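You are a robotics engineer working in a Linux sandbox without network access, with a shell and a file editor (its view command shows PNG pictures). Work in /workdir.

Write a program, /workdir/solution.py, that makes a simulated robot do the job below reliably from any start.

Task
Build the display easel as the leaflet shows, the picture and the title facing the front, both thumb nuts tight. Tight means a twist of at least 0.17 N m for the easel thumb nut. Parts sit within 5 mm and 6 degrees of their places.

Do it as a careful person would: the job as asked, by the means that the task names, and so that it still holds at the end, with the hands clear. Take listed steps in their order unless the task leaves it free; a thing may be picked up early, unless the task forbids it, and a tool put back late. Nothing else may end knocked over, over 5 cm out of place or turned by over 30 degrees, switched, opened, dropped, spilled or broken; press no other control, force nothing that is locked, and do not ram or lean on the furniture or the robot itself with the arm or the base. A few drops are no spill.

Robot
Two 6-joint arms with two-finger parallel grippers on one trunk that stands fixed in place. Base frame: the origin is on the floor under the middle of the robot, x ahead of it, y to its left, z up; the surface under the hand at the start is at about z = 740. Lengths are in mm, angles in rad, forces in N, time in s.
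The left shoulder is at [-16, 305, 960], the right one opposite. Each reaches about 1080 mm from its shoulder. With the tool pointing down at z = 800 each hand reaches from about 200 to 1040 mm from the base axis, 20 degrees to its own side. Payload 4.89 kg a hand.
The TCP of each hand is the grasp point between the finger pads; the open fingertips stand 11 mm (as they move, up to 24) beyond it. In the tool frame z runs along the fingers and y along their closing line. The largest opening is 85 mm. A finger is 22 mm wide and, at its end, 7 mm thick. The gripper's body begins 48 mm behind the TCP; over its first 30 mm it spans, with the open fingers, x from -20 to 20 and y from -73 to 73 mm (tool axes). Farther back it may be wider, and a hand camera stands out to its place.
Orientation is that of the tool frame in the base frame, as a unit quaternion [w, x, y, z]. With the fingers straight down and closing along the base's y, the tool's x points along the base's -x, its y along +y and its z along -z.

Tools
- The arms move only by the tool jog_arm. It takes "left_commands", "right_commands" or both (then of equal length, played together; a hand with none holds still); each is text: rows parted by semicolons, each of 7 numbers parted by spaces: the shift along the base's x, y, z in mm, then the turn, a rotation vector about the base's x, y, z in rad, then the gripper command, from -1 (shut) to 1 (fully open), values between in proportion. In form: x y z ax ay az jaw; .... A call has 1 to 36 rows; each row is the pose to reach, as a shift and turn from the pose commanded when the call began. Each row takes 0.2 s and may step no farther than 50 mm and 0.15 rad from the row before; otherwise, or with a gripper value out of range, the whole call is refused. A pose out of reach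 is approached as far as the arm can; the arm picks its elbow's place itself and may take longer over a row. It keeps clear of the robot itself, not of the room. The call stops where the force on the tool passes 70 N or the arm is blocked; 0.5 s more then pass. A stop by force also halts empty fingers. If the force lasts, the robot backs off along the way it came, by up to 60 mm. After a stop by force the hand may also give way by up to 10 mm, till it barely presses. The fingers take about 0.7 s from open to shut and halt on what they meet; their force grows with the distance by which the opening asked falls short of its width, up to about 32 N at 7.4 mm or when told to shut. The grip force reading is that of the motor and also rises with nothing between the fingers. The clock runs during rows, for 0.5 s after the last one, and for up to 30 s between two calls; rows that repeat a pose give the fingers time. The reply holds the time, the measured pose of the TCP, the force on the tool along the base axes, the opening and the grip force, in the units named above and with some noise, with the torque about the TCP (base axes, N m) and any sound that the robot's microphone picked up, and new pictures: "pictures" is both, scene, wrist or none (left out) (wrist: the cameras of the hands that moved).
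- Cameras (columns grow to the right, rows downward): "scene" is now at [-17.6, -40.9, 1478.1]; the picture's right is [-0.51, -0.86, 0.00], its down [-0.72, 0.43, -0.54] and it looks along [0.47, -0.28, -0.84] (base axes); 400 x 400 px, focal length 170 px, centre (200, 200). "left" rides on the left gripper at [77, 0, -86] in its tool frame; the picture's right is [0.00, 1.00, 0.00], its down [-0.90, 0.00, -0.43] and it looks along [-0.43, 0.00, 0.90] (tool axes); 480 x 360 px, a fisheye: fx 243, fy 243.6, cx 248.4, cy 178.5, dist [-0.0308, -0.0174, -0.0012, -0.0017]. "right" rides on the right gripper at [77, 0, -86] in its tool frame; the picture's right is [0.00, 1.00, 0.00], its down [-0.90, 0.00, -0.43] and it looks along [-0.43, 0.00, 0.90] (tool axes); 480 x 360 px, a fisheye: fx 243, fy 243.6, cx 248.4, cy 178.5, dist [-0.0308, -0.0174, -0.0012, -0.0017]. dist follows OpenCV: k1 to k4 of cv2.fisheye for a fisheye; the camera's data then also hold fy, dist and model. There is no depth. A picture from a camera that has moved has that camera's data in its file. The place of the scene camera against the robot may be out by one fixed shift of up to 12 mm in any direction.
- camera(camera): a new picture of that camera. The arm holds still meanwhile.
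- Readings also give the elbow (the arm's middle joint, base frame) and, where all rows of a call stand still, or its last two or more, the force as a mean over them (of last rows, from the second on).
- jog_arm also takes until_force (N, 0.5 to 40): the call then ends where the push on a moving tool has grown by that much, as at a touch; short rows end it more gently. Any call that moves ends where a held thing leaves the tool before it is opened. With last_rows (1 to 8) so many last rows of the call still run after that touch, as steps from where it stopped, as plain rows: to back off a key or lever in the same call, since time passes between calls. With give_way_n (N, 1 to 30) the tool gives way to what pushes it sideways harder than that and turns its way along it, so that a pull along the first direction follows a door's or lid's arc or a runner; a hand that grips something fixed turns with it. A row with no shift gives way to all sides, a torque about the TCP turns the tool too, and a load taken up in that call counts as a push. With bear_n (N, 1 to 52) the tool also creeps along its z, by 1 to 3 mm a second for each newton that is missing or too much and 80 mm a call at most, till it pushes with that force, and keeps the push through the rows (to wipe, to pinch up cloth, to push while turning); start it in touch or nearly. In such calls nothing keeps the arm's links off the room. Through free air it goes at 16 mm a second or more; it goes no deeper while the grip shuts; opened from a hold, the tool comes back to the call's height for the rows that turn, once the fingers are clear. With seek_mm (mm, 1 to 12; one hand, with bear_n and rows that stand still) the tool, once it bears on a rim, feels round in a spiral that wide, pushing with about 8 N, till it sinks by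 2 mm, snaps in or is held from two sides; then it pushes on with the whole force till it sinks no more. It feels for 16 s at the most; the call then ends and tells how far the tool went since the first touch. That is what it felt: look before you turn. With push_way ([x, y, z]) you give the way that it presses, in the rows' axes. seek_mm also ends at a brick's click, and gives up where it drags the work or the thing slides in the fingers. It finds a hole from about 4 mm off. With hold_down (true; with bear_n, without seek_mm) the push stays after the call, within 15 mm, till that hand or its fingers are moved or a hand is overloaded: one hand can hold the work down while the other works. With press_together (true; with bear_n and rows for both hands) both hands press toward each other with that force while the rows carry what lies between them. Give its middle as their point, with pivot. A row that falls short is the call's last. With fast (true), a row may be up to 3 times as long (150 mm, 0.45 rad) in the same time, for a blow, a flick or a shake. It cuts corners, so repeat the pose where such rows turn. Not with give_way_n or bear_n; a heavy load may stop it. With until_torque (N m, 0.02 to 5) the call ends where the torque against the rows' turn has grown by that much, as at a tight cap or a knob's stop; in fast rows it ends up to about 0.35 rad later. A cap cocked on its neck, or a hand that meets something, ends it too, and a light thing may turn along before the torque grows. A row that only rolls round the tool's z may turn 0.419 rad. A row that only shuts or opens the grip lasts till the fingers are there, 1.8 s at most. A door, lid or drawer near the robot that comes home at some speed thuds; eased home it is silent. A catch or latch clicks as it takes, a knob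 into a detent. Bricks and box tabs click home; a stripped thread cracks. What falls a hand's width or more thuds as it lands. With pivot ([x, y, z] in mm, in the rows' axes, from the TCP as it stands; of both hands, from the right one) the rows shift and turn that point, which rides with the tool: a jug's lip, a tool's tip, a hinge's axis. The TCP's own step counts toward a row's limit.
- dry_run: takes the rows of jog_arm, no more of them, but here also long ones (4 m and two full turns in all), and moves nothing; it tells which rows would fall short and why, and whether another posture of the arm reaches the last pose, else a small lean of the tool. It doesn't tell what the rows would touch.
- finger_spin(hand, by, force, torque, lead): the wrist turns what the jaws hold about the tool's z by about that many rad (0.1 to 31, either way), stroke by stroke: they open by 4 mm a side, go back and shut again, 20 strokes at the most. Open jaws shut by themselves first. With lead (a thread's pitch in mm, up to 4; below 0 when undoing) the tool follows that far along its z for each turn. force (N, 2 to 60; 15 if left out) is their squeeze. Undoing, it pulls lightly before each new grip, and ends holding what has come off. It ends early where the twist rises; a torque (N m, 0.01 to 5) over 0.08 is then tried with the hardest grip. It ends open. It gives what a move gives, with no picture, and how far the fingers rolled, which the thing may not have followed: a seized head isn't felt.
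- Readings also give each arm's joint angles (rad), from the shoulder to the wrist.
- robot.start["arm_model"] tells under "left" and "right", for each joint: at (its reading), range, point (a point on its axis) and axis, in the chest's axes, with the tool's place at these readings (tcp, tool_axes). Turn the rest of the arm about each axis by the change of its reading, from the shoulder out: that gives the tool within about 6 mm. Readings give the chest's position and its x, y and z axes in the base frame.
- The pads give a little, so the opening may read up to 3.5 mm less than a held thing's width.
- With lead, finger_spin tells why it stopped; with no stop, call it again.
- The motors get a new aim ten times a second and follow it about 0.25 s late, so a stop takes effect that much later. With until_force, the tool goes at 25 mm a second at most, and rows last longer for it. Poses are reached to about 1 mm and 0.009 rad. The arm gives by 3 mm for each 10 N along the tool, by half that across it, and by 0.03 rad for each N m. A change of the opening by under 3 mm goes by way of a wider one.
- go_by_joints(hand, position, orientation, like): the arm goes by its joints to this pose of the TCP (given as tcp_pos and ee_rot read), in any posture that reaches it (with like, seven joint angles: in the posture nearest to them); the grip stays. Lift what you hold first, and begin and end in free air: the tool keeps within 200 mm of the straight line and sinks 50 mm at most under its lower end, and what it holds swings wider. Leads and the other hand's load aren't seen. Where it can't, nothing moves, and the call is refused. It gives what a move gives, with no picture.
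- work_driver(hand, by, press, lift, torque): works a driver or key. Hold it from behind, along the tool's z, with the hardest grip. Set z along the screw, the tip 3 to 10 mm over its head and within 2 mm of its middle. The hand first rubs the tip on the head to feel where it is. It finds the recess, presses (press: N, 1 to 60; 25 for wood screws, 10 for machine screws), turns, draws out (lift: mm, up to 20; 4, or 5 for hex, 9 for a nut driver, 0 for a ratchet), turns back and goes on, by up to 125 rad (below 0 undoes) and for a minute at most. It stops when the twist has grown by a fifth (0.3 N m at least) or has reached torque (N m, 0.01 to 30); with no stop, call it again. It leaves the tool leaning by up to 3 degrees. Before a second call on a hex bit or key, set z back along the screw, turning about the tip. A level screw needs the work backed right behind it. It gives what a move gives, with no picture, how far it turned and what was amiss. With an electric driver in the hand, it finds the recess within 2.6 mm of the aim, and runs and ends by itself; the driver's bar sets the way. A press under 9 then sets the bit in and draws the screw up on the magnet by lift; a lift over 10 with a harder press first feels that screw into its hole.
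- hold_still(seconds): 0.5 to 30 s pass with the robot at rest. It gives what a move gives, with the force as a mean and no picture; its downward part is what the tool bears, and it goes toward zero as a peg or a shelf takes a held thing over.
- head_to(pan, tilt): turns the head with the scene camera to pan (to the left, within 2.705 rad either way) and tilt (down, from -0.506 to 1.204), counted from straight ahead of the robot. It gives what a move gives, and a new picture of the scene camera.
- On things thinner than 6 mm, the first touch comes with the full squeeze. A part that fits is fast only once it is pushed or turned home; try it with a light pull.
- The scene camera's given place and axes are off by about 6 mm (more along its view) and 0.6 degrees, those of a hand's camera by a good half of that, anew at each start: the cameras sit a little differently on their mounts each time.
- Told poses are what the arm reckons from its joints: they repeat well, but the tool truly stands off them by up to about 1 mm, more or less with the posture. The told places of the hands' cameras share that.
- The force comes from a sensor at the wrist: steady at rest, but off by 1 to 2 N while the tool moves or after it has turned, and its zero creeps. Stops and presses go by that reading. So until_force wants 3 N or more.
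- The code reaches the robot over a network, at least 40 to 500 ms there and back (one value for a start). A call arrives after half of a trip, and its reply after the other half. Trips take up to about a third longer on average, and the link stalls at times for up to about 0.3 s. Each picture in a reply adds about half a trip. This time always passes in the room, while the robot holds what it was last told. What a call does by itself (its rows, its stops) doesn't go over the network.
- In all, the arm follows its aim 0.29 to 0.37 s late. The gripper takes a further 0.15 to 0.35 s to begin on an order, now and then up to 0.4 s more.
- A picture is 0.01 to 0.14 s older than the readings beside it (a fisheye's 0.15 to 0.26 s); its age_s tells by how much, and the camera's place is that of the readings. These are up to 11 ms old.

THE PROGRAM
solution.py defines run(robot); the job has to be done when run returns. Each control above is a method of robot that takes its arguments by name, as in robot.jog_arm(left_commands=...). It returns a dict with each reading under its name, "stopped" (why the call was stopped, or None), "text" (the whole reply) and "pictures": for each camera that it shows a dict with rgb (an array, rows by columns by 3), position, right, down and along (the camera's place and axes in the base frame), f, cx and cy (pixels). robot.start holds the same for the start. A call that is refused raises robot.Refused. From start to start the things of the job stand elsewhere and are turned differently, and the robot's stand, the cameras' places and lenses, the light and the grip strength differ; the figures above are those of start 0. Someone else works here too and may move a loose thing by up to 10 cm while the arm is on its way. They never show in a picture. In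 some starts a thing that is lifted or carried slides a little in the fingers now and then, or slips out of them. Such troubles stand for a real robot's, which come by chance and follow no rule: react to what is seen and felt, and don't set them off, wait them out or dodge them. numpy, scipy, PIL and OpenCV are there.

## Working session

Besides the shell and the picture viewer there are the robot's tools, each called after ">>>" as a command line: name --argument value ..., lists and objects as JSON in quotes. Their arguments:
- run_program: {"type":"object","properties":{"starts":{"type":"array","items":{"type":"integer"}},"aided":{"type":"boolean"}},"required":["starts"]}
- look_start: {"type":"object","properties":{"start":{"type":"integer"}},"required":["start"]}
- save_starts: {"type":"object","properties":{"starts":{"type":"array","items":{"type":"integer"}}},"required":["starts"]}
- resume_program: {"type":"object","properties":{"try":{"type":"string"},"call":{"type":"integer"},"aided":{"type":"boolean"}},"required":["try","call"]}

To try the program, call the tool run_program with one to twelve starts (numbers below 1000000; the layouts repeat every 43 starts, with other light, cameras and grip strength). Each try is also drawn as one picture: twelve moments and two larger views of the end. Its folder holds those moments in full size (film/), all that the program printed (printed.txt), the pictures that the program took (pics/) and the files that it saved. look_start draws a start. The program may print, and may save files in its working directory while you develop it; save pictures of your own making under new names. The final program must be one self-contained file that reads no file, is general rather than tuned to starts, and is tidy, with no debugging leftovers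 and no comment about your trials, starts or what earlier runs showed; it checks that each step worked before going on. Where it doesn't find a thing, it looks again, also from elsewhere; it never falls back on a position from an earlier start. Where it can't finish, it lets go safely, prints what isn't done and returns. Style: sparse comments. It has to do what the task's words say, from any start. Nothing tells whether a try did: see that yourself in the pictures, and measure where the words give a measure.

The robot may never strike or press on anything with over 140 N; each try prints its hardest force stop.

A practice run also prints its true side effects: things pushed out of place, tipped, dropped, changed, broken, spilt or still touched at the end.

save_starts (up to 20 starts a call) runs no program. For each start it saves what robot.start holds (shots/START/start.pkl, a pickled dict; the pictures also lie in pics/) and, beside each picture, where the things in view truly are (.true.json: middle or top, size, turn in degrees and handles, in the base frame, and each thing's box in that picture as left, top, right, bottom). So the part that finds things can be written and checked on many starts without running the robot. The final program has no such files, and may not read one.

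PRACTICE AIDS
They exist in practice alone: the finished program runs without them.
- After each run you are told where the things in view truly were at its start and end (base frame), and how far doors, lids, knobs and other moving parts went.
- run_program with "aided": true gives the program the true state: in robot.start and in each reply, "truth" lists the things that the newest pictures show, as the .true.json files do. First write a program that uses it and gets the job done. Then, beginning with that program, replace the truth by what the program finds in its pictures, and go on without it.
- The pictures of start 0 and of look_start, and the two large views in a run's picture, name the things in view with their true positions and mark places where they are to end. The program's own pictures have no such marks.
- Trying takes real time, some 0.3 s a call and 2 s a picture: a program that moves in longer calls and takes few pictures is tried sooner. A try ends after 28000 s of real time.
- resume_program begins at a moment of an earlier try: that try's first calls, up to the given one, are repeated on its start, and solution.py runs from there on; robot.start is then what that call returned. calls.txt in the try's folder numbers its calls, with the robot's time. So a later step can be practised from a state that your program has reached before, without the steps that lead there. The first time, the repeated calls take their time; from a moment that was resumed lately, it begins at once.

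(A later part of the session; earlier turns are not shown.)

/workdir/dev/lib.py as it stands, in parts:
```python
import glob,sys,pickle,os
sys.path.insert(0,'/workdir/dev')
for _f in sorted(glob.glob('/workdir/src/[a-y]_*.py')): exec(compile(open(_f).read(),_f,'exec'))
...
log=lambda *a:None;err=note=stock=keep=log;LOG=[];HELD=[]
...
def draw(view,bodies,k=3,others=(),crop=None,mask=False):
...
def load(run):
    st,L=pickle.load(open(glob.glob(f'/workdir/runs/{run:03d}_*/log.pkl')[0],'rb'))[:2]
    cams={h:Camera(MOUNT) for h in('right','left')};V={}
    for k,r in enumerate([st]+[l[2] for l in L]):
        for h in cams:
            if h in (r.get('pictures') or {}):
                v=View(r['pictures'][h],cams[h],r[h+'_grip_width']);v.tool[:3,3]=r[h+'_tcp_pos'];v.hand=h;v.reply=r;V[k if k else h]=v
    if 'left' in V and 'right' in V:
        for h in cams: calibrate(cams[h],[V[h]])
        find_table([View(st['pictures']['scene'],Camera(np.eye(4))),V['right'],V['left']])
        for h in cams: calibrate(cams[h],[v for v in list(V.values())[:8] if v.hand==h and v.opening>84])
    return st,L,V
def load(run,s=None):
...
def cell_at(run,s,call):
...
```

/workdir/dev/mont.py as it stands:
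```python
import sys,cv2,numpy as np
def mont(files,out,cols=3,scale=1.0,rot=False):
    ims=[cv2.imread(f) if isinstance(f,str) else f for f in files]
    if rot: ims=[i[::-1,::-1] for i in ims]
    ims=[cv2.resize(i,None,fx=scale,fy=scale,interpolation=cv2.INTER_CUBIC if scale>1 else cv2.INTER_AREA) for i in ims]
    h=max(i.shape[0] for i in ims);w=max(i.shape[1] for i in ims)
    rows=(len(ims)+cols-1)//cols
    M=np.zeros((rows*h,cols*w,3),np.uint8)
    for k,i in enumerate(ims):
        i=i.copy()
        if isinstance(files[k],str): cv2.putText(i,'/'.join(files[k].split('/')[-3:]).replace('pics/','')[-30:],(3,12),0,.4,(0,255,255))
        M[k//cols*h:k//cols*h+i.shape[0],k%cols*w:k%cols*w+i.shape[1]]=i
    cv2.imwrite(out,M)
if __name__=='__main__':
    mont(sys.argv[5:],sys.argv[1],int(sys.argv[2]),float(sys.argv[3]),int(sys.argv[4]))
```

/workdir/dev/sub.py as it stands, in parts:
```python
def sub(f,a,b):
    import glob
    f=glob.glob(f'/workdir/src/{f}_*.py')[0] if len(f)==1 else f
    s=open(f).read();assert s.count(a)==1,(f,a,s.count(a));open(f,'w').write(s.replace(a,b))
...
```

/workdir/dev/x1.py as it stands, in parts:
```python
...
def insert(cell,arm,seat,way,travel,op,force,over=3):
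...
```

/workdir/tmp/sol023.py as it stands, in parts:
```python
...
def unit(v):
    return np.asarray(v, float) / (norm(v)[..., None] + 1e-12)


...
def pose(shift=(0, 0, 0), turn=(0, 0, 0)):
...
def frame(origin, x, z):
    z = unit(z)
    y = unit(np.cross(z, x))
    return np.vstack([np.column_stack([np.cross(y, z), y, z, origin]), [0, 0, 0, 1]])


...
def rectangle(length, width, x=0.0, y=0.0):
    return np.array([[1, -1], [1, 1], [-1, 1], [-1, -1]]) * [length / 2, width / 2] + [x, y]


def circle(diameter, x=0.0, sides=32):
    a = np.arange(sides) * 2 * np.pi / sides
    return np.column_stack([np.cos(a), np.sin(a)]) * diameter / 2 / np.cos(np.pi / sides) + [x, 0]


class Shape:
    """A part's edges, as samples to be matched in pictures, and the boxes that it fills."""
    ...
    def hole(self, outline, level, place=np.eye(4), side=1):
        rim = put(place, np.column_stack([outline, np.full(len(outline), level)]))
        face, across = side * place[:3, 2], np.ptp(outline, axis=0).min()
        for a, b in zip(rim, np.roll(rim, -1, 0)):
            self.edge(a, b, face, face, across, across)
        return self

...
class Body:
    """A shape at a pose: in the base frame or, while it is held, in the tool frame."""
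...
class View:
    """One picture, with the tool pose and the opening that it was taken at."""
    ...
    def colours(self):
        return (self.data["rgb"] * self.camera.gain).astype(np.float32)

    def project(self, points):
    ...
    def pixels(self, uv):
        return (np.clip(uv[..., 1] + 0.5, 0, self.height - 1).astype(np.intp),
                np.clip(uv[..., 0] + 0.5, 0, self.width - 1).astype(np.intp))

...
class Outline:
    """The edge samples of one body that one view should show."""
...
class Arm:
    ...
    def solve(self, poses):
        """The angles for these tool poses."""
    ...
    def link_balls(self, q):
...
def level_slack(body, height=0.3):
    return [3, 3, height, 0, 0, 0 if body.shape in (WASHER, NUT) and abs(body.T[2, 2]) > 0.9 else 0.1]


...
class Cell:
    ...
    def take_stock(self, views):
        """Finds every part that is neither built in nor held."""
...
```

```bash
cd /workdir/dev; cat > ../tmp/a.py <<'E'
import sys;sys.path.insert(0,'/workdir/dev')
from lib import *
c=cell_at(23,41,208);a=c.arms[1]
R=pickle.load(open('../runs/024_start41/r.pkl','rb'))
v=View(R[-1]['pictures']['right'],c.arms[0].camera,85)
m,rad=a.link_balls(a.solve(a.tool));k=3
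im=draw(v,[b for b in c.built if b.shape is RAIL],k)
for p,r in zip(m[0][15:],rad[15:]):
    d=unit(p-v.eye[:3,3]);F=frame(p,Z,d);ring=put(F,np.c_[circle(2*r),np.zeros(32)])
    cv2.polylines(im,[((v.project(ring)+.5)*k).astype(np.int32)],True,(0,0,255),1)
cv2.imwrite('../tmp/a.png',im[:800])
E
python3 ../tmp/a.py
```

```text
(no output)
```

View /workdir/tmp/a.png

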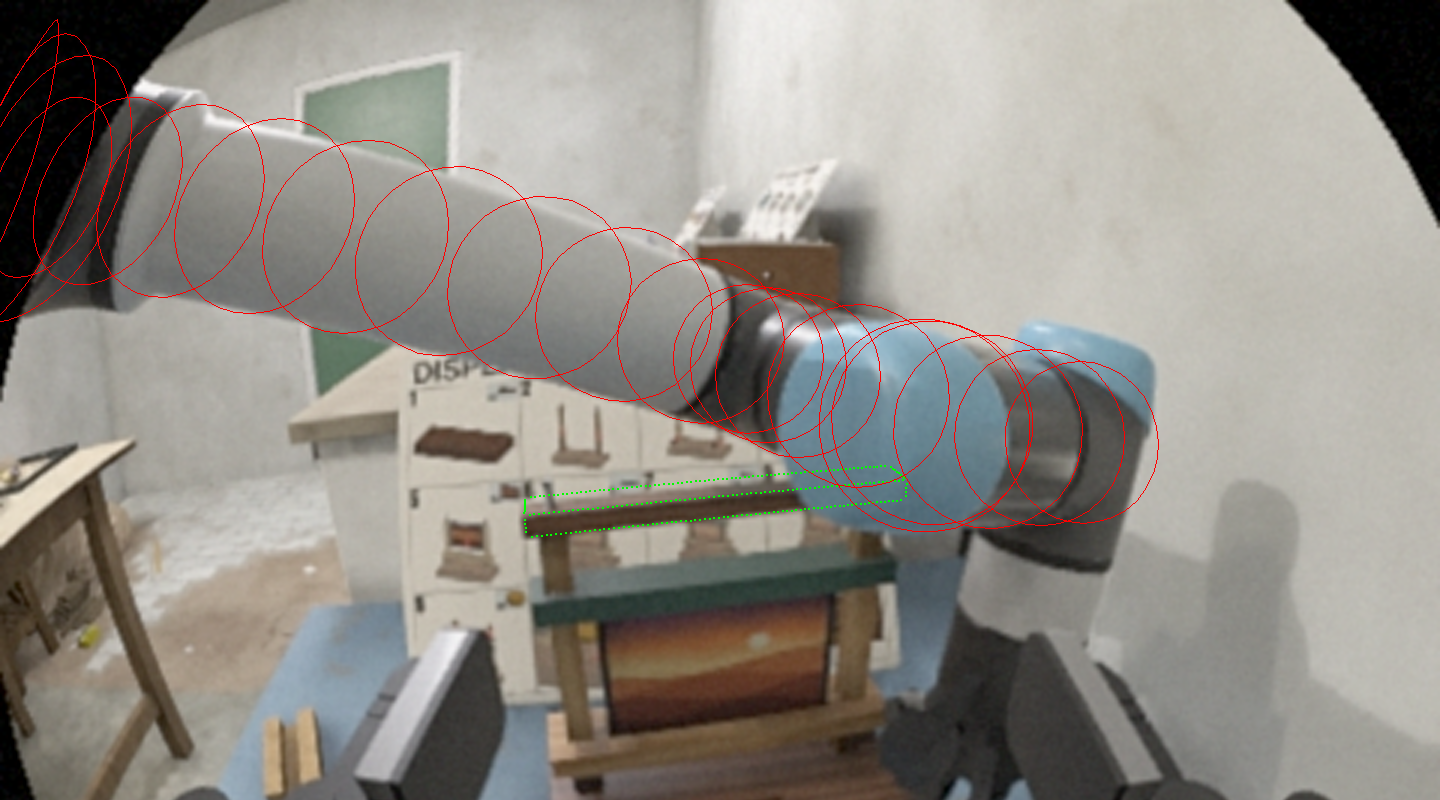

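```bash
cd /workdir/dev; sed -n 110,285p ../src/c_vision.py
```

```text
            angle, size = 0.5 * np.arctan2(2 * xy, xx - yy), np.minimum(np.sqrt(xx + yy) / self.faint, 300) * 100
            edges = cv2.Canny((size * np.cos(angle)).astype(np.int16), (size * np.sin(angle)).astype(np.int16),
                              100, 160, L2gradient=True) > 0
            facing = [edges & (abs(wrap(angle - k * np.pi / 8, np.pi)) < 0.42) for k in range(8)]
            self._gaps = np.array([cv2.distanceTransform((~f).astype(np.uint8), cv2.DIST_L2, 3) for f in facing])
        return self._gaps


def gripper_solids(opening):
    """Corner points of the convex pieces of the gripper that its camera sees."""
    def slab(half, *outline):
        return np.array([(x, y, z) for x in (-half, half) for y, z in outline])

    y, z = opening / 2, tip_reach(opening)
    ky, kz = gripper_knee(opening)
    half = [slab(11.3, (y - 0.3, z), (y + 8, z), (y + 8, z - 38), (y - 0.3, z - 38)),
            slab(8, (y + 7, z - 5), (y + 12.5, z - 7), (y + 14, z - 45), (y + 2, z - 45)),
            slab(10, (y + 2, z - 42), (y + 28, z - 45), (y + 28, z - 56), (y + 2, z - 52)),
            slab(16, (y + 2, z - 41), (y + 12, z - 41), (y + 13, z - 50), (20, -81), (7, -73)),
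            slab(14, (y + 19, z - 46), (y + 32, z - 48), (ky + 6, kz - 2), (ky - 6, kz))]
    palm = slab(30, (-10, -57.5), (10, -57.5), (-22, -66), (22, -66), (-22, -80), (22, -80))
    return half + [s * [1, -1, 1] for s in half] + [palm]


def hidden(points, eye, bodies, view, margin):
    """Which points lie in or behind one of the bodies."""
    out = np.zeros(len(points), bool)
    for body in bodies:
        back = inv(body.place(view))
        start = put(back, eye)
        ray = put(back, points) - start + 1e-9
        for low, high in body.shape.boxes:
            a, b = (low - margin - start) / ray, (high + margin - start) / ray
            enter, leave = np.minimum(a, b).max(1), np.maximum(a, b).min(1)
            out |= (enter < leave) & (enter < 1) & (leave > 0)
    return out


class Outline:
    """The edge samples of one body that one view should show."""

    def __init__(self, body, view, others=(), focus=None):
        self.body, self.view = body, view
        s, T, eye = body.shape.samples, body.place(view), view.eye[:3, 3]
        sight = put(inv(T), eye) - s[:, :3]
        far = norm(sight)
        facing = np.stack([(sight * s[:, 6:9]).sum(1), (sight * s[:, 9:12]).sum(1)], 1) / far[:, None]
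        crease = (facing > 0).all(1)
        breadth = np.where(facing > 0, facing * s[:, 12:14] * view.data["f"] / far[:, None], 99).min(1)
        smooth = s[:, 14] > 0
        keep = (facing > 0).any(1) & ~(crease & (smooth | (breadth < 3.5)))
        if focus is not None:
            keep &= focus
        points = put(T, s[:, :3])
        if body.shape is not GRIPPER:
            keep &= view.clear[view.pixels(view.project(points))]
        keep[keep] = ~(hidden(points[keep], eye, [body] * (len(body.shape.boxes) > 1), view, -0.9)
                       | hidden(points[keep], eye, [b for b in others if b is not body], view, 1.2))
        self.kept, self.points, self.tangents = keep, s[keep, :3], s[keep, 3:6]
        self.trace()
        blurred = ~smooth & (breadth > 0.7) & (breadth < 3.5)
        self.weights = np.minimum(1, s[keep, 15] * self.scale / 3) * np.where(blurred[keep], 0.3, 1)

    def trace(self):
        T = self.body.place(self.view)
        self.world = put(T, self.points)
        probes = self.view.project(self.world + 0.01 * np.array([0 * X, X, Y, Z])[:, None])
        self.uv, slope = probes[0], (probes[1:] - probes[0]) / 0.01
        along = np.einsum("kni,nk->ni", slope, self.tangents @ T[:3, :3].T)
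        self.scale = norm(along)
        self.along = unit(along)
        self.normal = self.along[:, ::-1] * [-1, 1]
        self.gradient = np.einsum("kni,ni->nk", slope, self.normal)

    def find_edges(self, reach):
        offsets = np.arange(-reach - 1, reach + 1.1, 0.5)
        uv = (self.uv[:, None] + offsets[:, None] * self.normal[:, None]).astype(np.float32)
        gx, gy = (cv2.remap(s, uv[..., 0], uv[..., 1], cv2.INTER_CUBIC) for s in self.view.slopes)
        across = norm(gx * self.normal[:, :1, None] + gy * self.normal[:, 1:, None])
        askew = norm(gx * self.along[:, :1, None] + gy * self.along[:, 1:, None])[:, 1:-1]
        # Light spreads, so that the steepest slope lies a little toward the dark side of an edge.
        placed, across = across * cv2.remap(self.view.glow, uv[..., 0], uv[..., 1], cv2.INTER_CUBIC), across[:, 1:-1]
        before, here, after = placed[:, :-2], placed[:, 1:-1], placed[:, 2:]
        peak = (here >= before) & (here > after) & (across > self.view.faint) & (askew < 0.7 * across)
        merit = peak * np.minimum(across, 0.15) ** 0.6 * np.exp(-1.2 * (offsets[1:-1] / reach) ** 2)
        at = np.arange(len(uv)), merit.argmax(1)
        bend = np.minimum(before[at] - 2 * here[at] + after[at], -1e-9)
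        offset = offsets[1:-1][at[1]] + np.clip(0.25 * (before[at] - after[at]) / bend, -0.5, 0.5)
        self.edges = self.uv + offset[:, None] * self.normal
        self.sharp = peak[at] * np.minimum(1, across[at] / (3 * self.view.faint))

    def misses(self):
        return ((self.edges - self.uv) * self.normal).sum(1)

    def lever(self, T):
        """How the samples move across their edges with a small shift and turn of the frame T."""
        return np.hstack([self.gradient @ T[:3, :3], np.cross(self.world - T[:3, 3], self.gradient) @ T[:3, :3]])


def as_seen(body, view, others):
    """The body's shape, with its edges just where the view shows them."""
    o, shape = Outline(body, view, others), copy.deepcopy(body.shape)
    if len(o.points):
        o.find_edges(3)
        shift = o.gradient * (o.misses() * (o.sharp > 0) / norm(o.gradient) ** 2)[:, None]
        shape.samples[o.kept, :3] += shift @ body.place(view)[:3, :3]
    return shape


def nudge(step):
    return pose(step[..., :3], step[..., 3:])


def fit(body, views, slack, others=(), focus=None, pivot=np.eye(4), reaches=(5, 3, 2, 2)):
    """Moves the body till its edges lie on those in the views.

    slack is how far its pose may be out, as shifts and turns of the pivot, a frame on the body.
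    """
    start, step = body.T, np.zeros(6)
    stiffness = np.diag(1 / (np.asarray(slack, float) ** 2 + 1e-12))
    body.match = body.seen = body.quality = 0.0
    for reach in reaches:
        outlines = [o for o in (Outline(body, v, others, focus) for v in views) if len(o.points)]
        if not outlines:
            return body
        for o in outlines:
            o.find_edges(reach)
        for _ in range(2):
            H, g = stiffness.copy(), -stiffness @ step
            for o in outlines:
                miss, J = o.misses(), o.lever(body.place(o.view) @ pivot)
                w = o.weights * o.sharp / (1 + (miss / (0.3 * reach)) ** 2) ** 1.5
                H, g = H + J.T @ (J * w[:, None]), g + J.T @ (w * miss)
            step = step + np.linalg.solve(H, g)
            body.T = start @ pivot @ nudge(step) @ inv(pivot)
            for o in outlines:
                o.trace()
    body.seen = sum(o.weights.sum() for o in outlines)
    body.match = sum(o.weights[(o.sharp > 0) & (abs(o.misses()) < 1)].sum() for o in outlines) / (body.seen + 1e-9)
    body.quality = sum((o.weights * np.sqrt(o.sharp) / (1 + (o.misses() / 0.8) ** 2)).sum()
                       for o in outlines) / (body.seen + 1e-9)
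    return body


def search(body, views, spans, slack, others=(), focus=None, pivot=np.eye(4), tries=3):
    """Like fit, for a pose that may be far out. spans: {axis 0 to 5 of the pivot: (how far, step)}."""
    grid = np.array(list(itertools.product(*[np.arange(-round(far / by), round(far / by) + 1)
                                             for far, by in spans.values()])))
    steps = np.zeros((len(grid), 6))
    steps[:, list(spans)] = grid * [by for _, by in spans.values()]
    changes, score = pivot @ nudge(steps) @ inv(pivot), np.zeros(len(grid))
    for o in (Outline(body, v, others, focus) for v in views):
        every = slice(None, None, 1 + len(o.points) // 160)
        at = o.view.pixels(o.view.project(put(body.place(o.view) @ changes, o.points[every])))
        way = np.round(np.arctan2(o.normal[every, 1], o.normal[every, 0]) / (np.pi / 8)).astype(int) % 8
        near = np.where(o.view.clear[at], 1 / (1 + (np.minimum(o.view.gaps[(way,) + at], 99) / 2) ** 2), 0.3)
        score += near @ o.weights[every] * every.step
    best = None
    for _ in range(tries):
        k = score.argmax()
        score[abs(grid - grid[k]).max(1) <= 1] = -1
        trial = Body(body.shape, body.T @ changes[k], body.held)
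        fit(trial, views, slack, [b for b in others if b is not body], focus, pivot, (3, 2, 2))
        if best is None or trial.quality > best.quality:
            best = trial
    vars(body).update(vars(best))
    return body


def refit(body, views, spans, slack, others=(), pivot=np.eye(4), doubt=0.08):
    """A copy of the body as the views show it: far from where it was only if that fits clearly better."""
    others = [b for b in others if b is not body]
    near = fit(Body(body.shape, body.T, body.held), views, slack, others, pivot=pivot, reaches=(3, 2, 2))
    far = search(Body(body.shape, body.T, body.held), views, spans, slack, others, pivot=pivot)
    return far if far.quality > near.quality + doubt and far.seen > 0.5 * near.seen else near
```

```bash
cd /workdir/dev; cat ../src/e_find.py; cat t_stock.py; cat sub.py
```

```text
# ---------------------------------------------------------------- finding things

TABLE_HEIGHT = 740.0


def calibrate(camera, views):
    """Finds how the camera sits on the hand from where it sees the open gripper."""
    plain = [View(v.data, Camera(MOUNT)) for v in views]
    gripper = Body(GRIPPER, MOUNT @ inv(camera.mount), held=True)
    slack = [6, 6, 6, 0.006, 0.006, 0.006]
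    if camera.mount is MOUNT:
        search(gripper, plain[:1], {0: (7, 1), 1: (7, 1), 2: (13.5, 1.5)}, slack, pivot=MOUNT)
    fit(gripper, plain, slack, pivot=MOUNT, reaches=(3, 2, 2))
    camera.mount = inv(gripper.T) @ MOUNT


def true_up(views, bodies, others):
    """Adjusts the hand cameras' mounts and the poses of level bodies together, till all views agree."""
    cameras = list(dict.fromkeys(v.camera for v in views))
    gripper = Body(GRIPPER, np.eye(4), held=True)
    slack = np.r_[[5, 5, 5, 0.007, 0.007, 0.007] * len(cameras), [5, 5, 0.1] * len(bodies), [0.5] * 3 * len(views), 2]
    columns = np.split(np.arange(len(slack)), np.cumsum([6] * len(cameras) + [3] * (len(bodies) + len(views))))
    at, total = dict(zip(cameras + bodies + views, columns)), np.zeros(len(slack))
    for reach in (4, 3, 2, 2, 2):
        H, g = np.diag(slack ** -2.0), -total / slack ** 2
        for view, body in itertools.product(views, bodies + [gripper]):
            o = Outline(body, view, () if body.held else others)
            if not len(o.points):
                continue
            o.find_edges(reach)
            w = o.weights * o.sharp / (1 + (o.misses() / (0.3 * reach)) ** 2) ** 1.5
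            J = np.zeros((len(w), len(slack)))
            J[:, at[view.camera]] = -o.lever(view.eye)
            if not body.held:
                J[:, at[body]], J[:, at[view]] = o.lever(pose(body.middle))[:, [0, 1, 5]], -o.gradient
                J[:, -1] = o.gradient[:, 2]
            H, g = H + J.T @ (J * w[:, None]), g + J.T @ (w * o.misses())
        step = np.linalg.solve(H, g)
        total += step
        for camera in cameras:
            camera.mount = camera.mount @ nudge(step[at[camera]])
        for body in bodies:
            body.T = pose([*step[at[body]][:2], step[-1]]) @ about(body.middle, step[at[body]] * Z) @ body.T
        for view in views:
            view.tool = pose(step[at[view]]) @ view.tool


def from_above(view, plane, half, step):
    """The view as a map of a plane, with where the map is valid. Rows run along y and columns along x."""
    x, y = np.meshgrid(*[np.arange(-h, h + step / 2, step) for h in half])
    points = put(plane, np.stack([x, y, 0 * x], -1))
    uv = view.project(points).astype(np.float32)
    colours = cv2.remap(cv2.GaussianBlur(view.colours, (0, 0), 0.6), uv[..., 0], uv[..., 1], cv2.INTER_LINEAR)
    return colours, view.clear[view.pixels(uv)], points


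def coolness(colours):
    return np.log((colours[..., 2] + 6) / (colours[..., 0] + 6))


def bluest(views, poses, blue, other):
    """The pose at which the points in blue best show the table's colour, and their mates in other do not."""
    score = 0
    for view in views:
        tint = np.clip(1.5 - abs(coolness(cv2.blur(view.colours, (3, 3))) - coolness(200 * BLUE)) / 0.2, 0, 1)
        a, b = (view.pixels(view.project(put(poses, points))) for points in (blue, other))
        score = score + ((tint[a] - tint[b]) * view.clear[a] * view.clear[b]).sum(1)
    return poses[score.argmax()]


def scatter(x, y, yaw):
    """All level poses on a grid; each argument is (how far, step)."""
    grid = np.array(list(itertools.product(*[np.arange(-far, far + by / 2, by) for far, by in (x, y, yaw)])))
    return pose(grid * [1, 1, 0], grid * Z)


def find_table(views):
    """The table top: x runs to the wall at its right, y away from the robot. Also balances the cameras' colours."""
    plane, step = pose((600, 0, TABLE_HEIGHT)), 10
    votes = 0
    for view in views:
        colours, valid, points = from_above(view, plane, (1100, 1200), step)
        cool = coolness(colours)
        votes = votes + valid * np.where(cool > np.percentile(cool[valid], 95) - 0.2, 1.0, -0.3)
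    best = -np.inf, None
    x, y = np.meshgrid(*[np.arange(-56, 57) * step] * 2)
    for yaw in np.arange(-180, 0, 3) * DEG:
        out = np.maximum(abs(x * np.cos(yaw) + y * np.sin(yaw)) - TABLE.high[0],
                         abs(y * np.cos(yaw) - x * np.sin(yaw)) - TABLE.high[1])
        score = cv2.filter2D(votes, -1, np.select([out < -50, out < 0, out < 50], [0.5, 1.0, -1.0]))
        if score.max() > best[0]:
            best = score.max(), pose(points[np.unravel_index(score.argmax(), score.shape)], yaw * Z)
    for view in views:
        colours, valid, _ = from_above(view, best[1], TABLE.high[:2] - [100, 20], 6)
        cool = coolness(colours[valid])
        if len(cool) > 200:
            view.camera.gain = BLUE / unit(np.median(colours[valid][cool > np.percentile(cool, 90) - 0.2], 0))
    rim = TABLE.samples[::3, :3]
    out = 16 * np.cross(TABLE.samples[::3, 3:6], Z)
    table = Body(TABLE, bluest(views, best[1] @ scatter((140, 10), (60, 10), (3 * DEG, DEG)), rim - out, rim + out))
    return search(table, views[1:], {0: (24, 4), 1: (24, 4), 5: (3 * DEG, DEG)}, [10, 10, 0, 0, 0, 0.05])


def find_leaflet(table, views):
    """The sheet that leans at the back of the table; its origin is the middle of its lower edge."""
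    lean = turned(LEAFLET_LEAN * X)
    low = LEAFLET.samples[LEAFLET.samples[:, 1] < 90]
    rim, out = put(lean, low[:, :3]), put(lean, 8 * np.cross(low[:, 3:6], Z))
    poses = table.T @ pose((0, 105, 0)) @ scatter((170, 10), (70, 7), (12 * DEG, 2 * DEG))
    leaflet = Body(LEAFLET, bluest(views, poses, rim + out, rim - out) @ lean)
    return search(leaflet, views, {0: (8, 2), 1: (8, 2), 5: (2 * DEG, DEG)}, [10, 10, 0, 0, 0, 0.05], pivot=inv(lean))


# A hue is log(red / green) and log(blue / green), then how far each may be out.
DARK_WOOD, LIGHT_WOOD, BRASS = (0.21, -0.14, 0.12, 0.11), (0.14, -0.27, 0.11, 0.12), (0.11, -0.6, 0.16, 0.22)
HUES = {PLINTH: DARK_WOOD, PICTURE: (-0.14, 0.11, 0.07, 0.07), LEDGE: LIGHT_WOOD, POST: LIGHT_WOOD,
        CLAMP: (-0.35, -0.04, 0.12, 0.1), RAIL: DARK_WOOD, TITLE: BRASS, NUT: BRASS,
        PEG: (-0.02, 0.04, 0.12, 0.11), WASHER: (-0.1, 0.06, 0.08, 0.07)}
# The ways a part can lie, as turns in degrees; the usual one first.
UPRIGHT, OVER, ON_FRONT, ON_BACK, ON_END = (0, 0, 0), (180, 0, 0), (90, 0, 0), (-90, 0, 0), (0, 90, 0)
LIES = {PLINTH: [UPRIGHT], PICTURE: [UPRIGHT, ON_BACK, ON_END], POST: [ON_BACK, ON_END],
        LEDGE: [UPRIGHT, OVER, ON_FRONT, ON_END], CLAMP: [UPRIGHT, OVER, ON_FRONT, ON_END],
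        RAIL: [UPRIGHT, ON_FRONT, ON_END], TITLE: [UPRIGHT, ON_BACK, (130.6, 0, 0)],
        NUT: [UPRIGHT, OVER, ON_FRONT], PEG: [UPRIGHT, ON_END, ON_FRONT], WASHER: [UPRIGHT, ON_FRONT]}
LOPSIDED = PLINTH, POST, TITLE


def shows(view, hue):
    """How well each pixel has the hue."""
    red, green, blue = np.moveaxis(np.log(cv2.GaussianBlur(view.colours, (0, 0), 1.0) + 6), -1, 0)
    out = ((red - green - hue[0]) / hue[2]) ** 2 + ((np.maximum(blue - green, -0.6) - hue[1]) / hue[3]) ** 2
    return (1 / (1 + out ** 2)).astype(np.float32)


def has_hue(body, view):
    low, high = body.shape.boxes[0]
    inside = low + (high - low) * list(itertools.product((0.25, 0.42, 0.58, 0.75), repeat=3))
    at = view.pixels(view.project(put(body.place(view), inside)))
    return (shows(view, HUES[body.shape])[at] - 0.2) @ view.clear[at] >= 0


def uncovered(view, bodies):
    """The clear pixels that show none of the bodies."""
    mask = view.clear.astype(np.uint8)
    for body in bodies:
        for low, high in body.shape.boxes:
            cuts = [itertools.pairwise(np.linspace(a, b, 2 + int((b - a) / 60))) for a, b in zip(low, high)]
            blocks = [list(itertools.product(*block)) for block in itertools.product(*cuts)]
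            for uv in view.project(put(body.place(view), blocks)):
                if np.ptp(uv, axis=0).max() < 400:
                    cv2.fillConvexPoly(mask, cv2.convexHull(np.round(uv).astype(np.int32)), 0)
    return mask


def bulk(shape):
    """The corners of a part's main body."""
    return shape.vertices if shape is NUT else shape.solids[0]


def resting(shape, T):
    """A frame on a part that lies at T, under its main body with z up and x along it; and that body's size there."""
    up = max(shape.tops, key=lambda top: top @ T[2, :3])
    along = max((a for a in (X, Y, Z) if abs(a @ up) < 0.1), key=lambda a: a @ (shape.high - shape.low))
    level = frame(0 * X, along, up)
    points = bulk(shape) @ level[:3, :3]
    size = np.ptp(points, axis=0)
    return level @ pose(points.min(0) + size * [0.5, 0.5, 0]), size


def levelled(shape, T):
    """The pose in which a part at T would come to lie on the table."""
    level = T @ resting(shape, T)[0]
    return frame([*level[:2, 3], TABLE_HEIGHT], level[:3, 0], Z) @ inv(level) @ T


def end_for_end(body):
    level = resting(body.shape, body.T)[0]
    return Body(body.shape, body.T @ level @ turned(np.pi * Z) @ inv(level))


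def level_pivot(body):
    return inv(body.T) @ pose(body.middle)


def level_slack(body, height=0.3):
    return [3, 3, height, 0, 0, 0 if body.shape in (WASHER, NUT) and abs(body.T[2, 2]) > 0.9 else 0.1]


def candidates(shape, lie, maps, table, plinth, count):
    """Poses at which the part, lying that way, would cover a patch of its own hue; each with how well it would."""
    step = 2.5
    T = turned(np.multiply(lie, DEG)) @ pose(-shape.middle)
    outline = put(T, shape.vertices)
    T = raised(T, 6 * (shape is PICTURE and not any(lie)) - outline[:, 2].min())
    x, y = np.meshgrid(*[np.arange(-h, h, step) for h in TABLE.high[:2]])
    floor = put(table.T, np.stack([x, y, 0 * x], -1))
    if plinth:
        floor[(abs(put(inv(plinth.T), floor)[..., :2]) < PLINTH.high[:2]).all(2), 2] += PLINTH.high[2]
    votes, weights = 0, 0.02
    for view, hue, valid in maps:
        top = floor + 0.9 * np.ptp(outline[:, 2]) * Z + (15 if shape is PICTURE and not any(lie) else 0) * Z
        at, sight = view.pixels(view.project(top.astype(np.float32))), view.eye[:3, 3] - top
        weight = valid[at] * (sight[..., 2] / norm(sight)) ** 4
        votes, weights = votes + weight * hue[at], weights + weight
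    chart, scores = (votes / weights).astype(np.float32), []
    radius = int(norm(outline[:, :2]).max() / step) + 6
    is_round = shape in (WASHER, NUT) and lie != ON_FRONT
    yaws = np.arange(0, 1 if is_round else 360 if shape is PEG else 180, 4 if radius > 30 else 12)
    for yaw in yaws:
        mask = np.zeros((2 * radius + 1,) * 2, np.uint8)
        for block in put(turned(yaw * DEG * Z) @ T, shape.corners).reshape(-1, 8, 3)[:1 + (shape is PEG)]:
            cv2.fillConvexPoly(mask, cv2.convexHull(np.round(block[:, :2] / step * 0.97 + radius).astype(np.int32)), 1)
        ring = cv2.dilate(mask, np.ones((7, 7), np.uint8)) - mask
        scores.append(cv2.filter2D(chart, -1, mask / mask.sum() - 0.8 * ring / ring.sum(), borderType=cv2.BORDER_CONSTANT))
    score, turn, found = np.max(scores, 0), np.argmax(scores, 0), []
    while len(found) < count and score.max() > 0.2:
        at = np.unravel_index(score.argmax(), score.shape)
        found.append((score[at], pose(floor[at], (heading(table.T) + yaws[turn[at]] * DEG) * Z) @ T))
        local = put(inv(found[-1][1]), floor * [1, 1, 0] + (floor[at][2] + 3) * Z)
        score[((local > shape.low - 8) & (local < shape.high + 8)).all(2)] = 0
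    return found


def faces_back(picture, views):
    """Whether the views show the picture's wooden back on its front side."""
    x, z = np.meshgrid(np.linspace(-55, 55, 9), np.linspace(25, 90, 6))
    votes = 0
    for view in views:
        eye = put(inv(picture.place(view)), view.eye[:3, 3])
        face = np.stack([x, 8 * np.sign(eye[1]) + 0 * x, z], -1)
        at = view.pixels(view.project(put(picture.place(view), face)))
        weight = np.sign(eye[1]) * max(0, abs(eye[1]) - 20) / norm(eye - PICTURE.middle) ** 3
        votes += weight * (view.clear[at] * (shows(view, LIGHT_WOOD)[at] - 0.35)).sum()
    return votes < 0


def evidence(body, views, others):
    """Edges that a fit found count for its pose and those missed against it; so do the stud and slot of a post."""
    total = body.seen * (body.quality - 0.3)
    for view in views if body.shape is POST else ():
        eye = put(inv(body.T), view.eye[:3, 3])
        marks = [(z * Z, 7.5 * unit(np.cross(eye, Z))) for z in np.linspace(SHOULDER + 9, STUD_TIP - 4, 4)]
        if abs(unit(eye - SLOT * Z)[1]) > 0.4:
            marks += [(8 * np.sign(eye[1]) * Y + z * Z, 13 * Z) for z in (SLOT - 2, SLOT, SLOT + 2)]
        for middle, aside in marks:
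            points = put(body.T, [middle, middle + aside, middle - aside])
            at = view.pixels(view.project(points))
            if view.clear[at].all() and not hidden(points[:1], view.eye[:3, 3], others, view, 0)[0]:
                here, *beside = np.log(view.data["rgb"][at] + 10.0)
                total += 8 * (min(norm(beside - here).min() / 0.4, 1) - 0.4)
    return total


def tilted(body, views, others):
    """A copy of a long part, fitted as if one end or side of it rested on something."""
    level, size = resting(body.shape, body.T)
    slack, trials = [3, 3, 3, 0.1, 0.05, 0.05], []
    for side, rise in itertools.product((X, -X, Y, -Y) if size[1] > 50 else (X, -X), (8, 16, 25, 35, 47, 62)):
        lifted = about(-side * size / 2, np.cross(side, Z) * np.arcsin(rise / abs(side @ size)))
        trials.append(search(Body(body.shape, body.T @ level @ lifted @ inv(level)), views,
                             {0: (12, 2), 1: (10, 2), 5: (0.09, 0.03)}, slack, others,
                             pivot=level @ pose(size * Z / 2), tries=1))
    return max(trials, key=lambda b: b.quality)


def find(shape, count, views, table, known, plinth=None, tumbled=False):
    """Up to count parts of this shape that the views show besides the known bodies, the surest first."""
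    def nearest(body):
        showing = (v for v, _, valid in maps if valid[v.pixels(v.project(put(body.T, shape.corners)))].any())
        return sorted(showing, key=lambda v: norm(v.eye[:3, 3] - body.middle))[:5]

    cover = [b for b in known if b is not plinth or shape is RAIL]
    maps = [(v, shows(v, HUES[shape]), uncovered(v, cover)) for v in views]
    colours = {}
    for lie in LIES[shape][:None if tumbled else 1]:
        for colour, T in candidates(shape, lie, maps, table, plinth, count + (6 if shape is WASHER else 2)):
            bodies = [Body(shape, T)]
            if shape in LOPSIDED or lie in (ON_FRONT, ON_END):
                bodies.append(end_for_end(bodies[0]))
            if shape is PICTURE and tumbled and lie == UPRIGHT:
                bodies.append(Body(shape, levelled(shape, T)))
            for body in bodies:
                level, size = resting(shape, body.T)
                slack, swing = level_slack(body), 6 / norm(size[:2])
                spans = {0: (max(10, size[0] / 5), 2), 1: (10, 2), 5: (2 * swing * (slack[5] > 0), swing)}
                search(body, nearest(body), spans, slack, known, pivot=level, tries=2)
                colours[body] = colour
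    if tumbled and shape.length > 100:
        good = [b for b in colours if b.quality > 0.72]
        rest = [b for b in colours if colours[b] > 0.3 and resting(shape, b.T)[1][2] < 50
                and all(norm(b.middle - g.middle) > 40 for g in good)]
        for body in sorted(rest, key=colours.get)[-4:] if len(good) < count or count > 1 else ():
            colours[tilted(body, nearest(body), known)] = colours[body] - 0.06
    TRIALS.append(colours)  #D
    merits = {b: b.quality + 0.5 * colour + 0.05 * np.log(b.seen) for b, colour in colours.items()
              if b.seen > 6 and b.match > 0.42 and b.match + 0.5 * colour > 0.72}
    found = []
    for best in sorted(merits, key=merits.get, reverse=True):
        spheres, others = body_balls(best), [b for b in known + found if b.shape is not STAND]
        if len(found) < count and gap_to(others, spheres[:, :3], spheres[:, 3]) > -4:
            rivals = [b for b in merits if norm(b.middle - best.middle) < 15 and merits[b] > merits[best] - 0.15]
            if shape is POST:
                rivals = [Body(POST, b.T @ turned(roll * Z)) for b in (best, end_for_end(best))
                          for roll in (0, np.pi / 2)[:1 + tumbled]]
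            body = max((fit(b, nearest(best), level_slack(b), known, pivot=level_pivot(b), reaches=(3, 2)) for b in rivals),
                       key=lambda b: evidence(b, nearest(best), known))
            if shape is PICTURE and faces_back(body, views):
                body.T = body.T @ turned(np.pi * Z)
            found.append(body)
    return found
TRIALS = []  #D
from lib import *
from ba import truth_bodies
from layouts import things
import time
for run,s in eval(sys.argv[1]):
    L,V,S,H=load(run,s);k0=S[0]['call'] if -1 not in S else S[-1]['call'];c=cell_at(run,s,k0);t=time.time();c.loose=[];c.built=[]
    c.take_stock([v for k,v in V.items() if isinstance(k,str) or k<=k0][:8]);B=truth_bodies(things(s%43));K=c.loose+c.built
    ok=lambda f,b: f.shape is b.shape and norm(f.middle-b.middle)<3 and (f.shape in(WASHER,NUT,STAND) or min(apart(f.T@S,b.T)[1] for S in f.shape.likenesses)<.1)
    print(s,len(K),[b.shape.name for b in B if not any(ok(f,b) for f in K)],'%.0fs'%(time.time()-t),end='; ')
def sub(f,a,b):
    import glob
    f=glob.glob(f'/workdir/src/{f}_*.py')[0] if len(f)==1 else f
    s=open(f).read();assert s.count(a)==1,(f,a,s.count(a));open(f,'w').write(s.replace(a,b))
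def cut(f,a,b,new):
    import glob
    f=glob.glob(f'/workdir/src/{f}_*.py')[0];s=open(f).read();i=s.index(a);j=s.index(b,i) if b else len(s);open(f,'w').write(s[:i]+new+s[j:])
```

```bash
cd /workdir/dev; cat > ../tmp/a.py <<'E'
import sys;sys.path.insert(0,'/workdir/dev')
from lib import *
L,V,S,H=load(23,10);c=cell_at(23,10,6)
views=[v for k,v in V.items() if isinstance(k,str) or k<=6]
W=[Body(WASHER,pose(p)) for p in ([420,130,740],[425,-7,740])]
print([a.camera.gain for a in c.arms])
ims=[]
for b in W:
  for v in views:
    o=Outline(b,v)
    if len(o.uv)>20:
        at=v.pixels(v.project(put(b.T,np.c_[circle(14),np.full(32,6)])))
        col=np.median(v.colours[at],0);l=np.log(col+6)
        at2=v.pixels(v.project(put(b.T,np.c_[circle(50),np.full(32,0)])));l2=np.log(np.median(v.colours[at2],0)+6)
        f=fit(Body(WASHER,b.T),[v],level_slack(b))
        print(v.hand,col,l[0]-l[1],l[2]-l[1],'table',l2[[0,2]]-l2[1],np.median(v.data['rgb'][at],0),f.match,f.quality)
        ims.append(draw(v,[Body(Shape('x',1).hole(circle(.1),0).box((0,0,0),(1,1,1)),b.T)],3,crop=100))
cv2.imwrite('../tmp/a.png',np.hstack(ims))
E
python3 ../tmp/a.py
```

```text
[array([0.93, 0.99, 1.04]), array([0.85, 0.98, 1.1 ])]
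right [158.04 180.27 196.95] -0.12710428 0.085737705 table [-0.24  0.2 ] [170. 183. 189.] 0.7016814750507854 0.6690952211441749
left [132.89 149.3  162.99] -0.11170435 0.08447933 table [-0.25  0.21] [156. 153. 148.] 0.9999999999430635 0.9033221286059467
right [221.72 246.27 265.72] -0.10239887 0.07426834 table [-0.22  0.2 ] [238.5 250.  255. ] 0.7655314021119534 0.6807155361858178
right [218.93 242.33 265.72] -0.098979 0.09001112 table [-0.22  0.18] [235.5 246.  255. ] 0.7268677771501488 0.6958434254409278
left [217.22 244.45 265.96] -0.11508036 0.082425594 table [-0.24  0.21] [255.  250.5 241.5] 0.8808364256365835 0.8406389951602876
left [217.22 248.84 278.63] -0.1324625 0.11055994 table [-0.25  0.21] [255. 255. 253.] 0.8246011991564013 0.8205828234971198
left [165.68 183.46 198.23] -0.09850216 0.075106144 table [-0.25  0.21] [194.5 188.  180. ] 0.9157606025329548 0.8472612338414494
right [203.59 225.59 244.88] -0.09979248 0.08002806 table [-0.26  0.2 ] [219. 229. 235.] 0.7225323680318044 0.7165763658969831
left [121.81 137.59 149.78] -0.11640072 0.08144522 table [-0.26  0.22] [143. 141. 136.] 0.9999999999002326 0.9555850467814403
right [145.95 164.51 183.92] -0.1152215 0.10781431 table [-0.26  0.2 ] [157.  167.  176.5] 0.6372320913885088 0.49950722687999066
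right [229.16 251.2  265.72] -0.0895977 0.054932117 table [-0.24  0.2 ] [246.5 255.  255. ] 0.7585263958959242 0.7673202914963381
left [160.15 178.58 197.68] -0.105193615 0.09849739 table [-0.26  0.21] [188.  183.  179.5] 0.86521238734678 0.8326645192027265
left [153.76 170.77 183.37] -0.10119009 0.06883001 table [-0.26  0.21] [180.5 175.  166.5] 0.9478730242352655 0.8734955796112877
```

View /workdir/tmp/a.png

```text
read_image /workdir/tmp/a.png failed: ret.returncode=1, ret.stderr=b'convert: the picture is 18720x1080 pixels; each side may be at most 4096\n'
```

```bash
cd /workdir/dev; cat > ../tmp/a.py <<'E'
import sys;sys.path.insert(0,'/workdir/dev')
from lib import *
L,V,S,H=load(23,10);c=cell_at(23,10,6)
print([(b.shape.name,b.middle) for b in c.loose if b.shape in (WASHER,STAND,NUT,PEG)])
print(c.table.T, c.leaflet.T)
views=[v for k,v in V.items() if isinstance(k,str) or k<=6];print([k for k,v in V.items() if isinstance(k,str) or k<=6])
c.loose=[];c.built=[];c.take_stock(views)
for b,col in TRIALS[-1].items(): print(b.middle,'%.2f %.2f %.2f %.0f'%(col,b.match,b.quality,b.seen))
cv2.imwrite('../tmp/a.png',np.vstack([np.hstack([draw(v,c.loose,1) for v in views[i:i+4]]) for i in (0,4)]))
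E
python3 ../tmp/a.py; head -8 ../runs/023_start10/log.txt
```

```text
[('picture block', array([472.47, 320.08, 749.  ])), ('thumb nut', array([ 541.16, -130.09,  746.58])), ('thumb nut', array([613.4 , -35.48, 746.76])), ('peg', array([309.28, 115.83, 744.83])), ('peg', array([544.07,  67.41, 744.64]))]
[[  0.71   0.71  -0.   675.96]
 [ -0.71   0.71  -0.   103.28]
 [  0.     0.     1.   740.  ]
 [  0.     0.     0.     1.  ]] [[  0.73   0.32  -0.61 786.74]
 [ -0.69   0.34  -0.64 135.24]
 [ -0.     0.88   0.47 740.  ]
 [  0.     0.     0.     1.  ]]
['right', 'left', 1, 2, 3, 4, 5, 6]
[188.7  165.37 743.01] 0.62 0.18 0.16 25
[415.25 365.82 743.  ] 0.57 0.16 0.11 33
[420.01 129.12 742.93] 0.57 0.89 0.82 70
[425.56  -7.35 742.84] 0.56 0.88 0.81 66
[388.97 339.93 743.  ] 0.56 0.07 0.05 44
[450.3  401.02 743.  ] 0.56 0.11 0.08 32
[385.97 336.18 743.  ] 0.56 0.10 0.07 45
[434.67 385.13 743.  ] 0.56 0.13 0.09 33
cwd /workdir/runs/023_start10
stock (14, 'MISS', ['washer'], 'FALSE', [])
stock (13, 'MISS', ['washer', 'washer'], 'FALSE', [])
== -2 plinth call 6 t 20.1
confirm #7 plinth [-0.7  0.4  0.1] 0.86 284 q 0.74/124 0.52/63 true[ 0.7 -0.2  1. ] y-1 t0
== -1 small parts call 7 t 37.3
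== 0 right post call 7 t 37.3
confirm #9 post [-1.1 -0.2  0. ] 1.00 158 q 0.97/119 0.81/73 true[-0.1 -0.9  0.3] y0 t90
```

View /workdir/tmp/a.png

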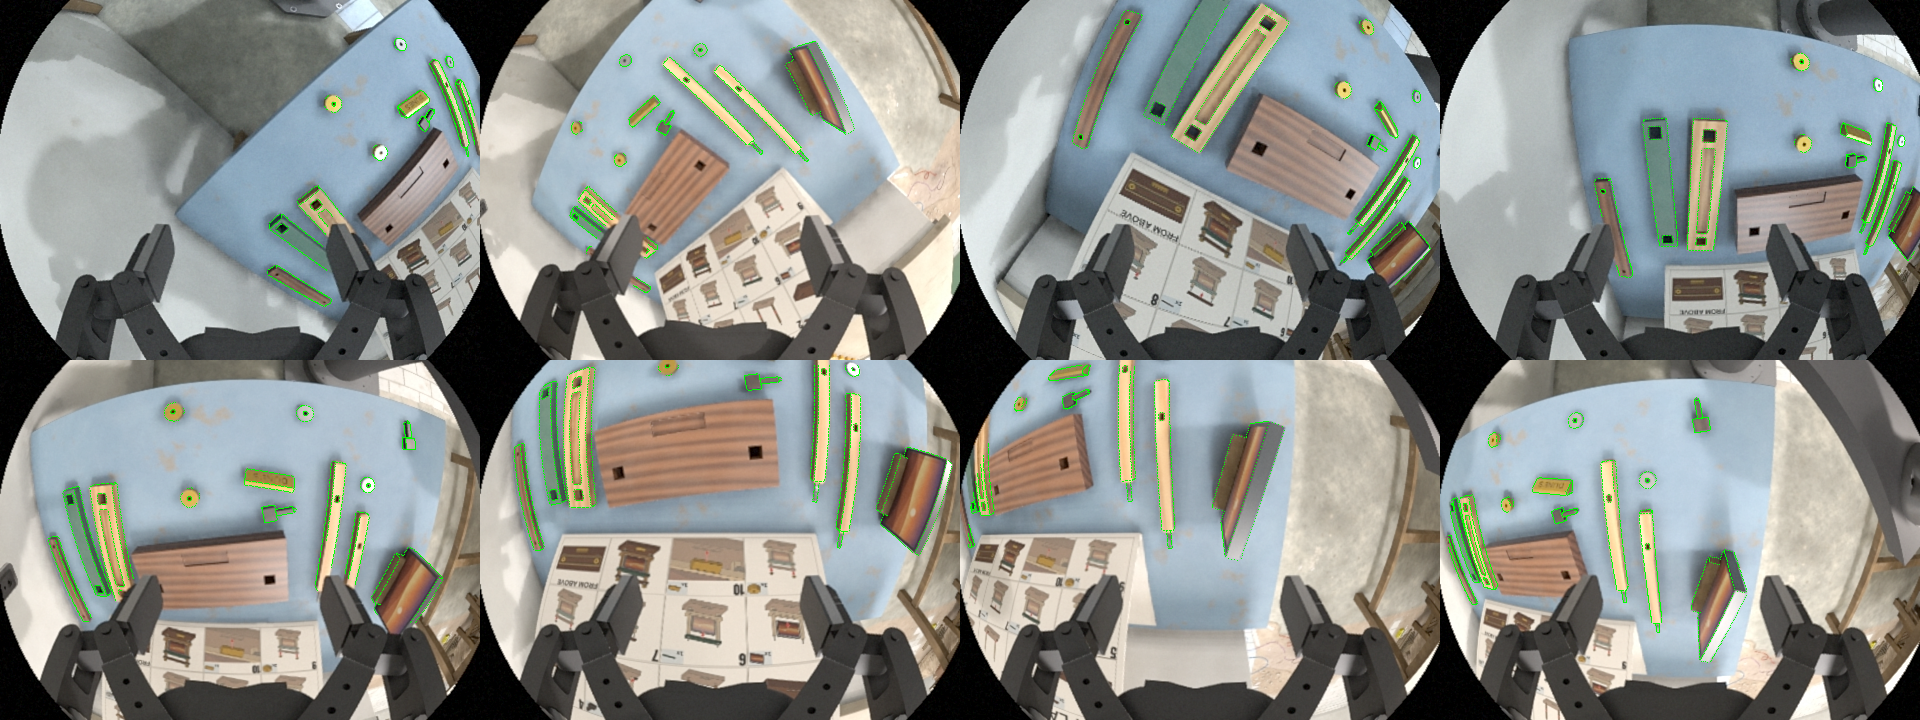

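```bash
cd /workdir/dev; python3 - <<'E'
from sub import *
sub('e',"borderType=cv2.BORDER_CONSTANT))","borderType=cv2.BORDER_REPLICATE))")
sub('e',"count + (6 if shape is WASHER else 2)","count + (10 if shape is WASHER else 2)")
E
cat >> ../tmp/a.py <<'E'
E=Body(Shape('e',8).hole(rectangle(780,600),0).box((0,0,-2),(1,1,-1)),c.table.T)
cv2.imwrite('../tmp/a.png',np.hstack([draw(v,[E],1) for v in (views[1],views[4],views[7])]))
E
python3 ../tmp/a.py | tail -12
```

```text
[420.01 129.12 742.93] 0.57 0.89 0.82 70
[425.56  -7.35 742.84] 0.56 0.88 0.81 66
[408.7  271.07 742.98] 0.49 0.28 0.21 66
[598.3  -88.25 742.99] 0.48 0.25 0.18 75
[466.34 429.74 743.  ] 0.40 0.18 0.15 31
[435.3 385.6 743. ] 0.39 0.13 0.09 32
[434.09 397.85 743.  ] 0.39 0.11 0.11 29
[358.53 304.97 743.  ] 0.39 0.13 0.09 62
[414.7  364.99 743.  ] 0.39 0.16 0.10 33
[490.7 454.3 743. ] 0.39 0.19 0.15 30
[387.24 337.81 743.01] 0.38 0.09 0.07 45
[376.8  323.41 743.  ] 0.38 0.11 0.08 50
```

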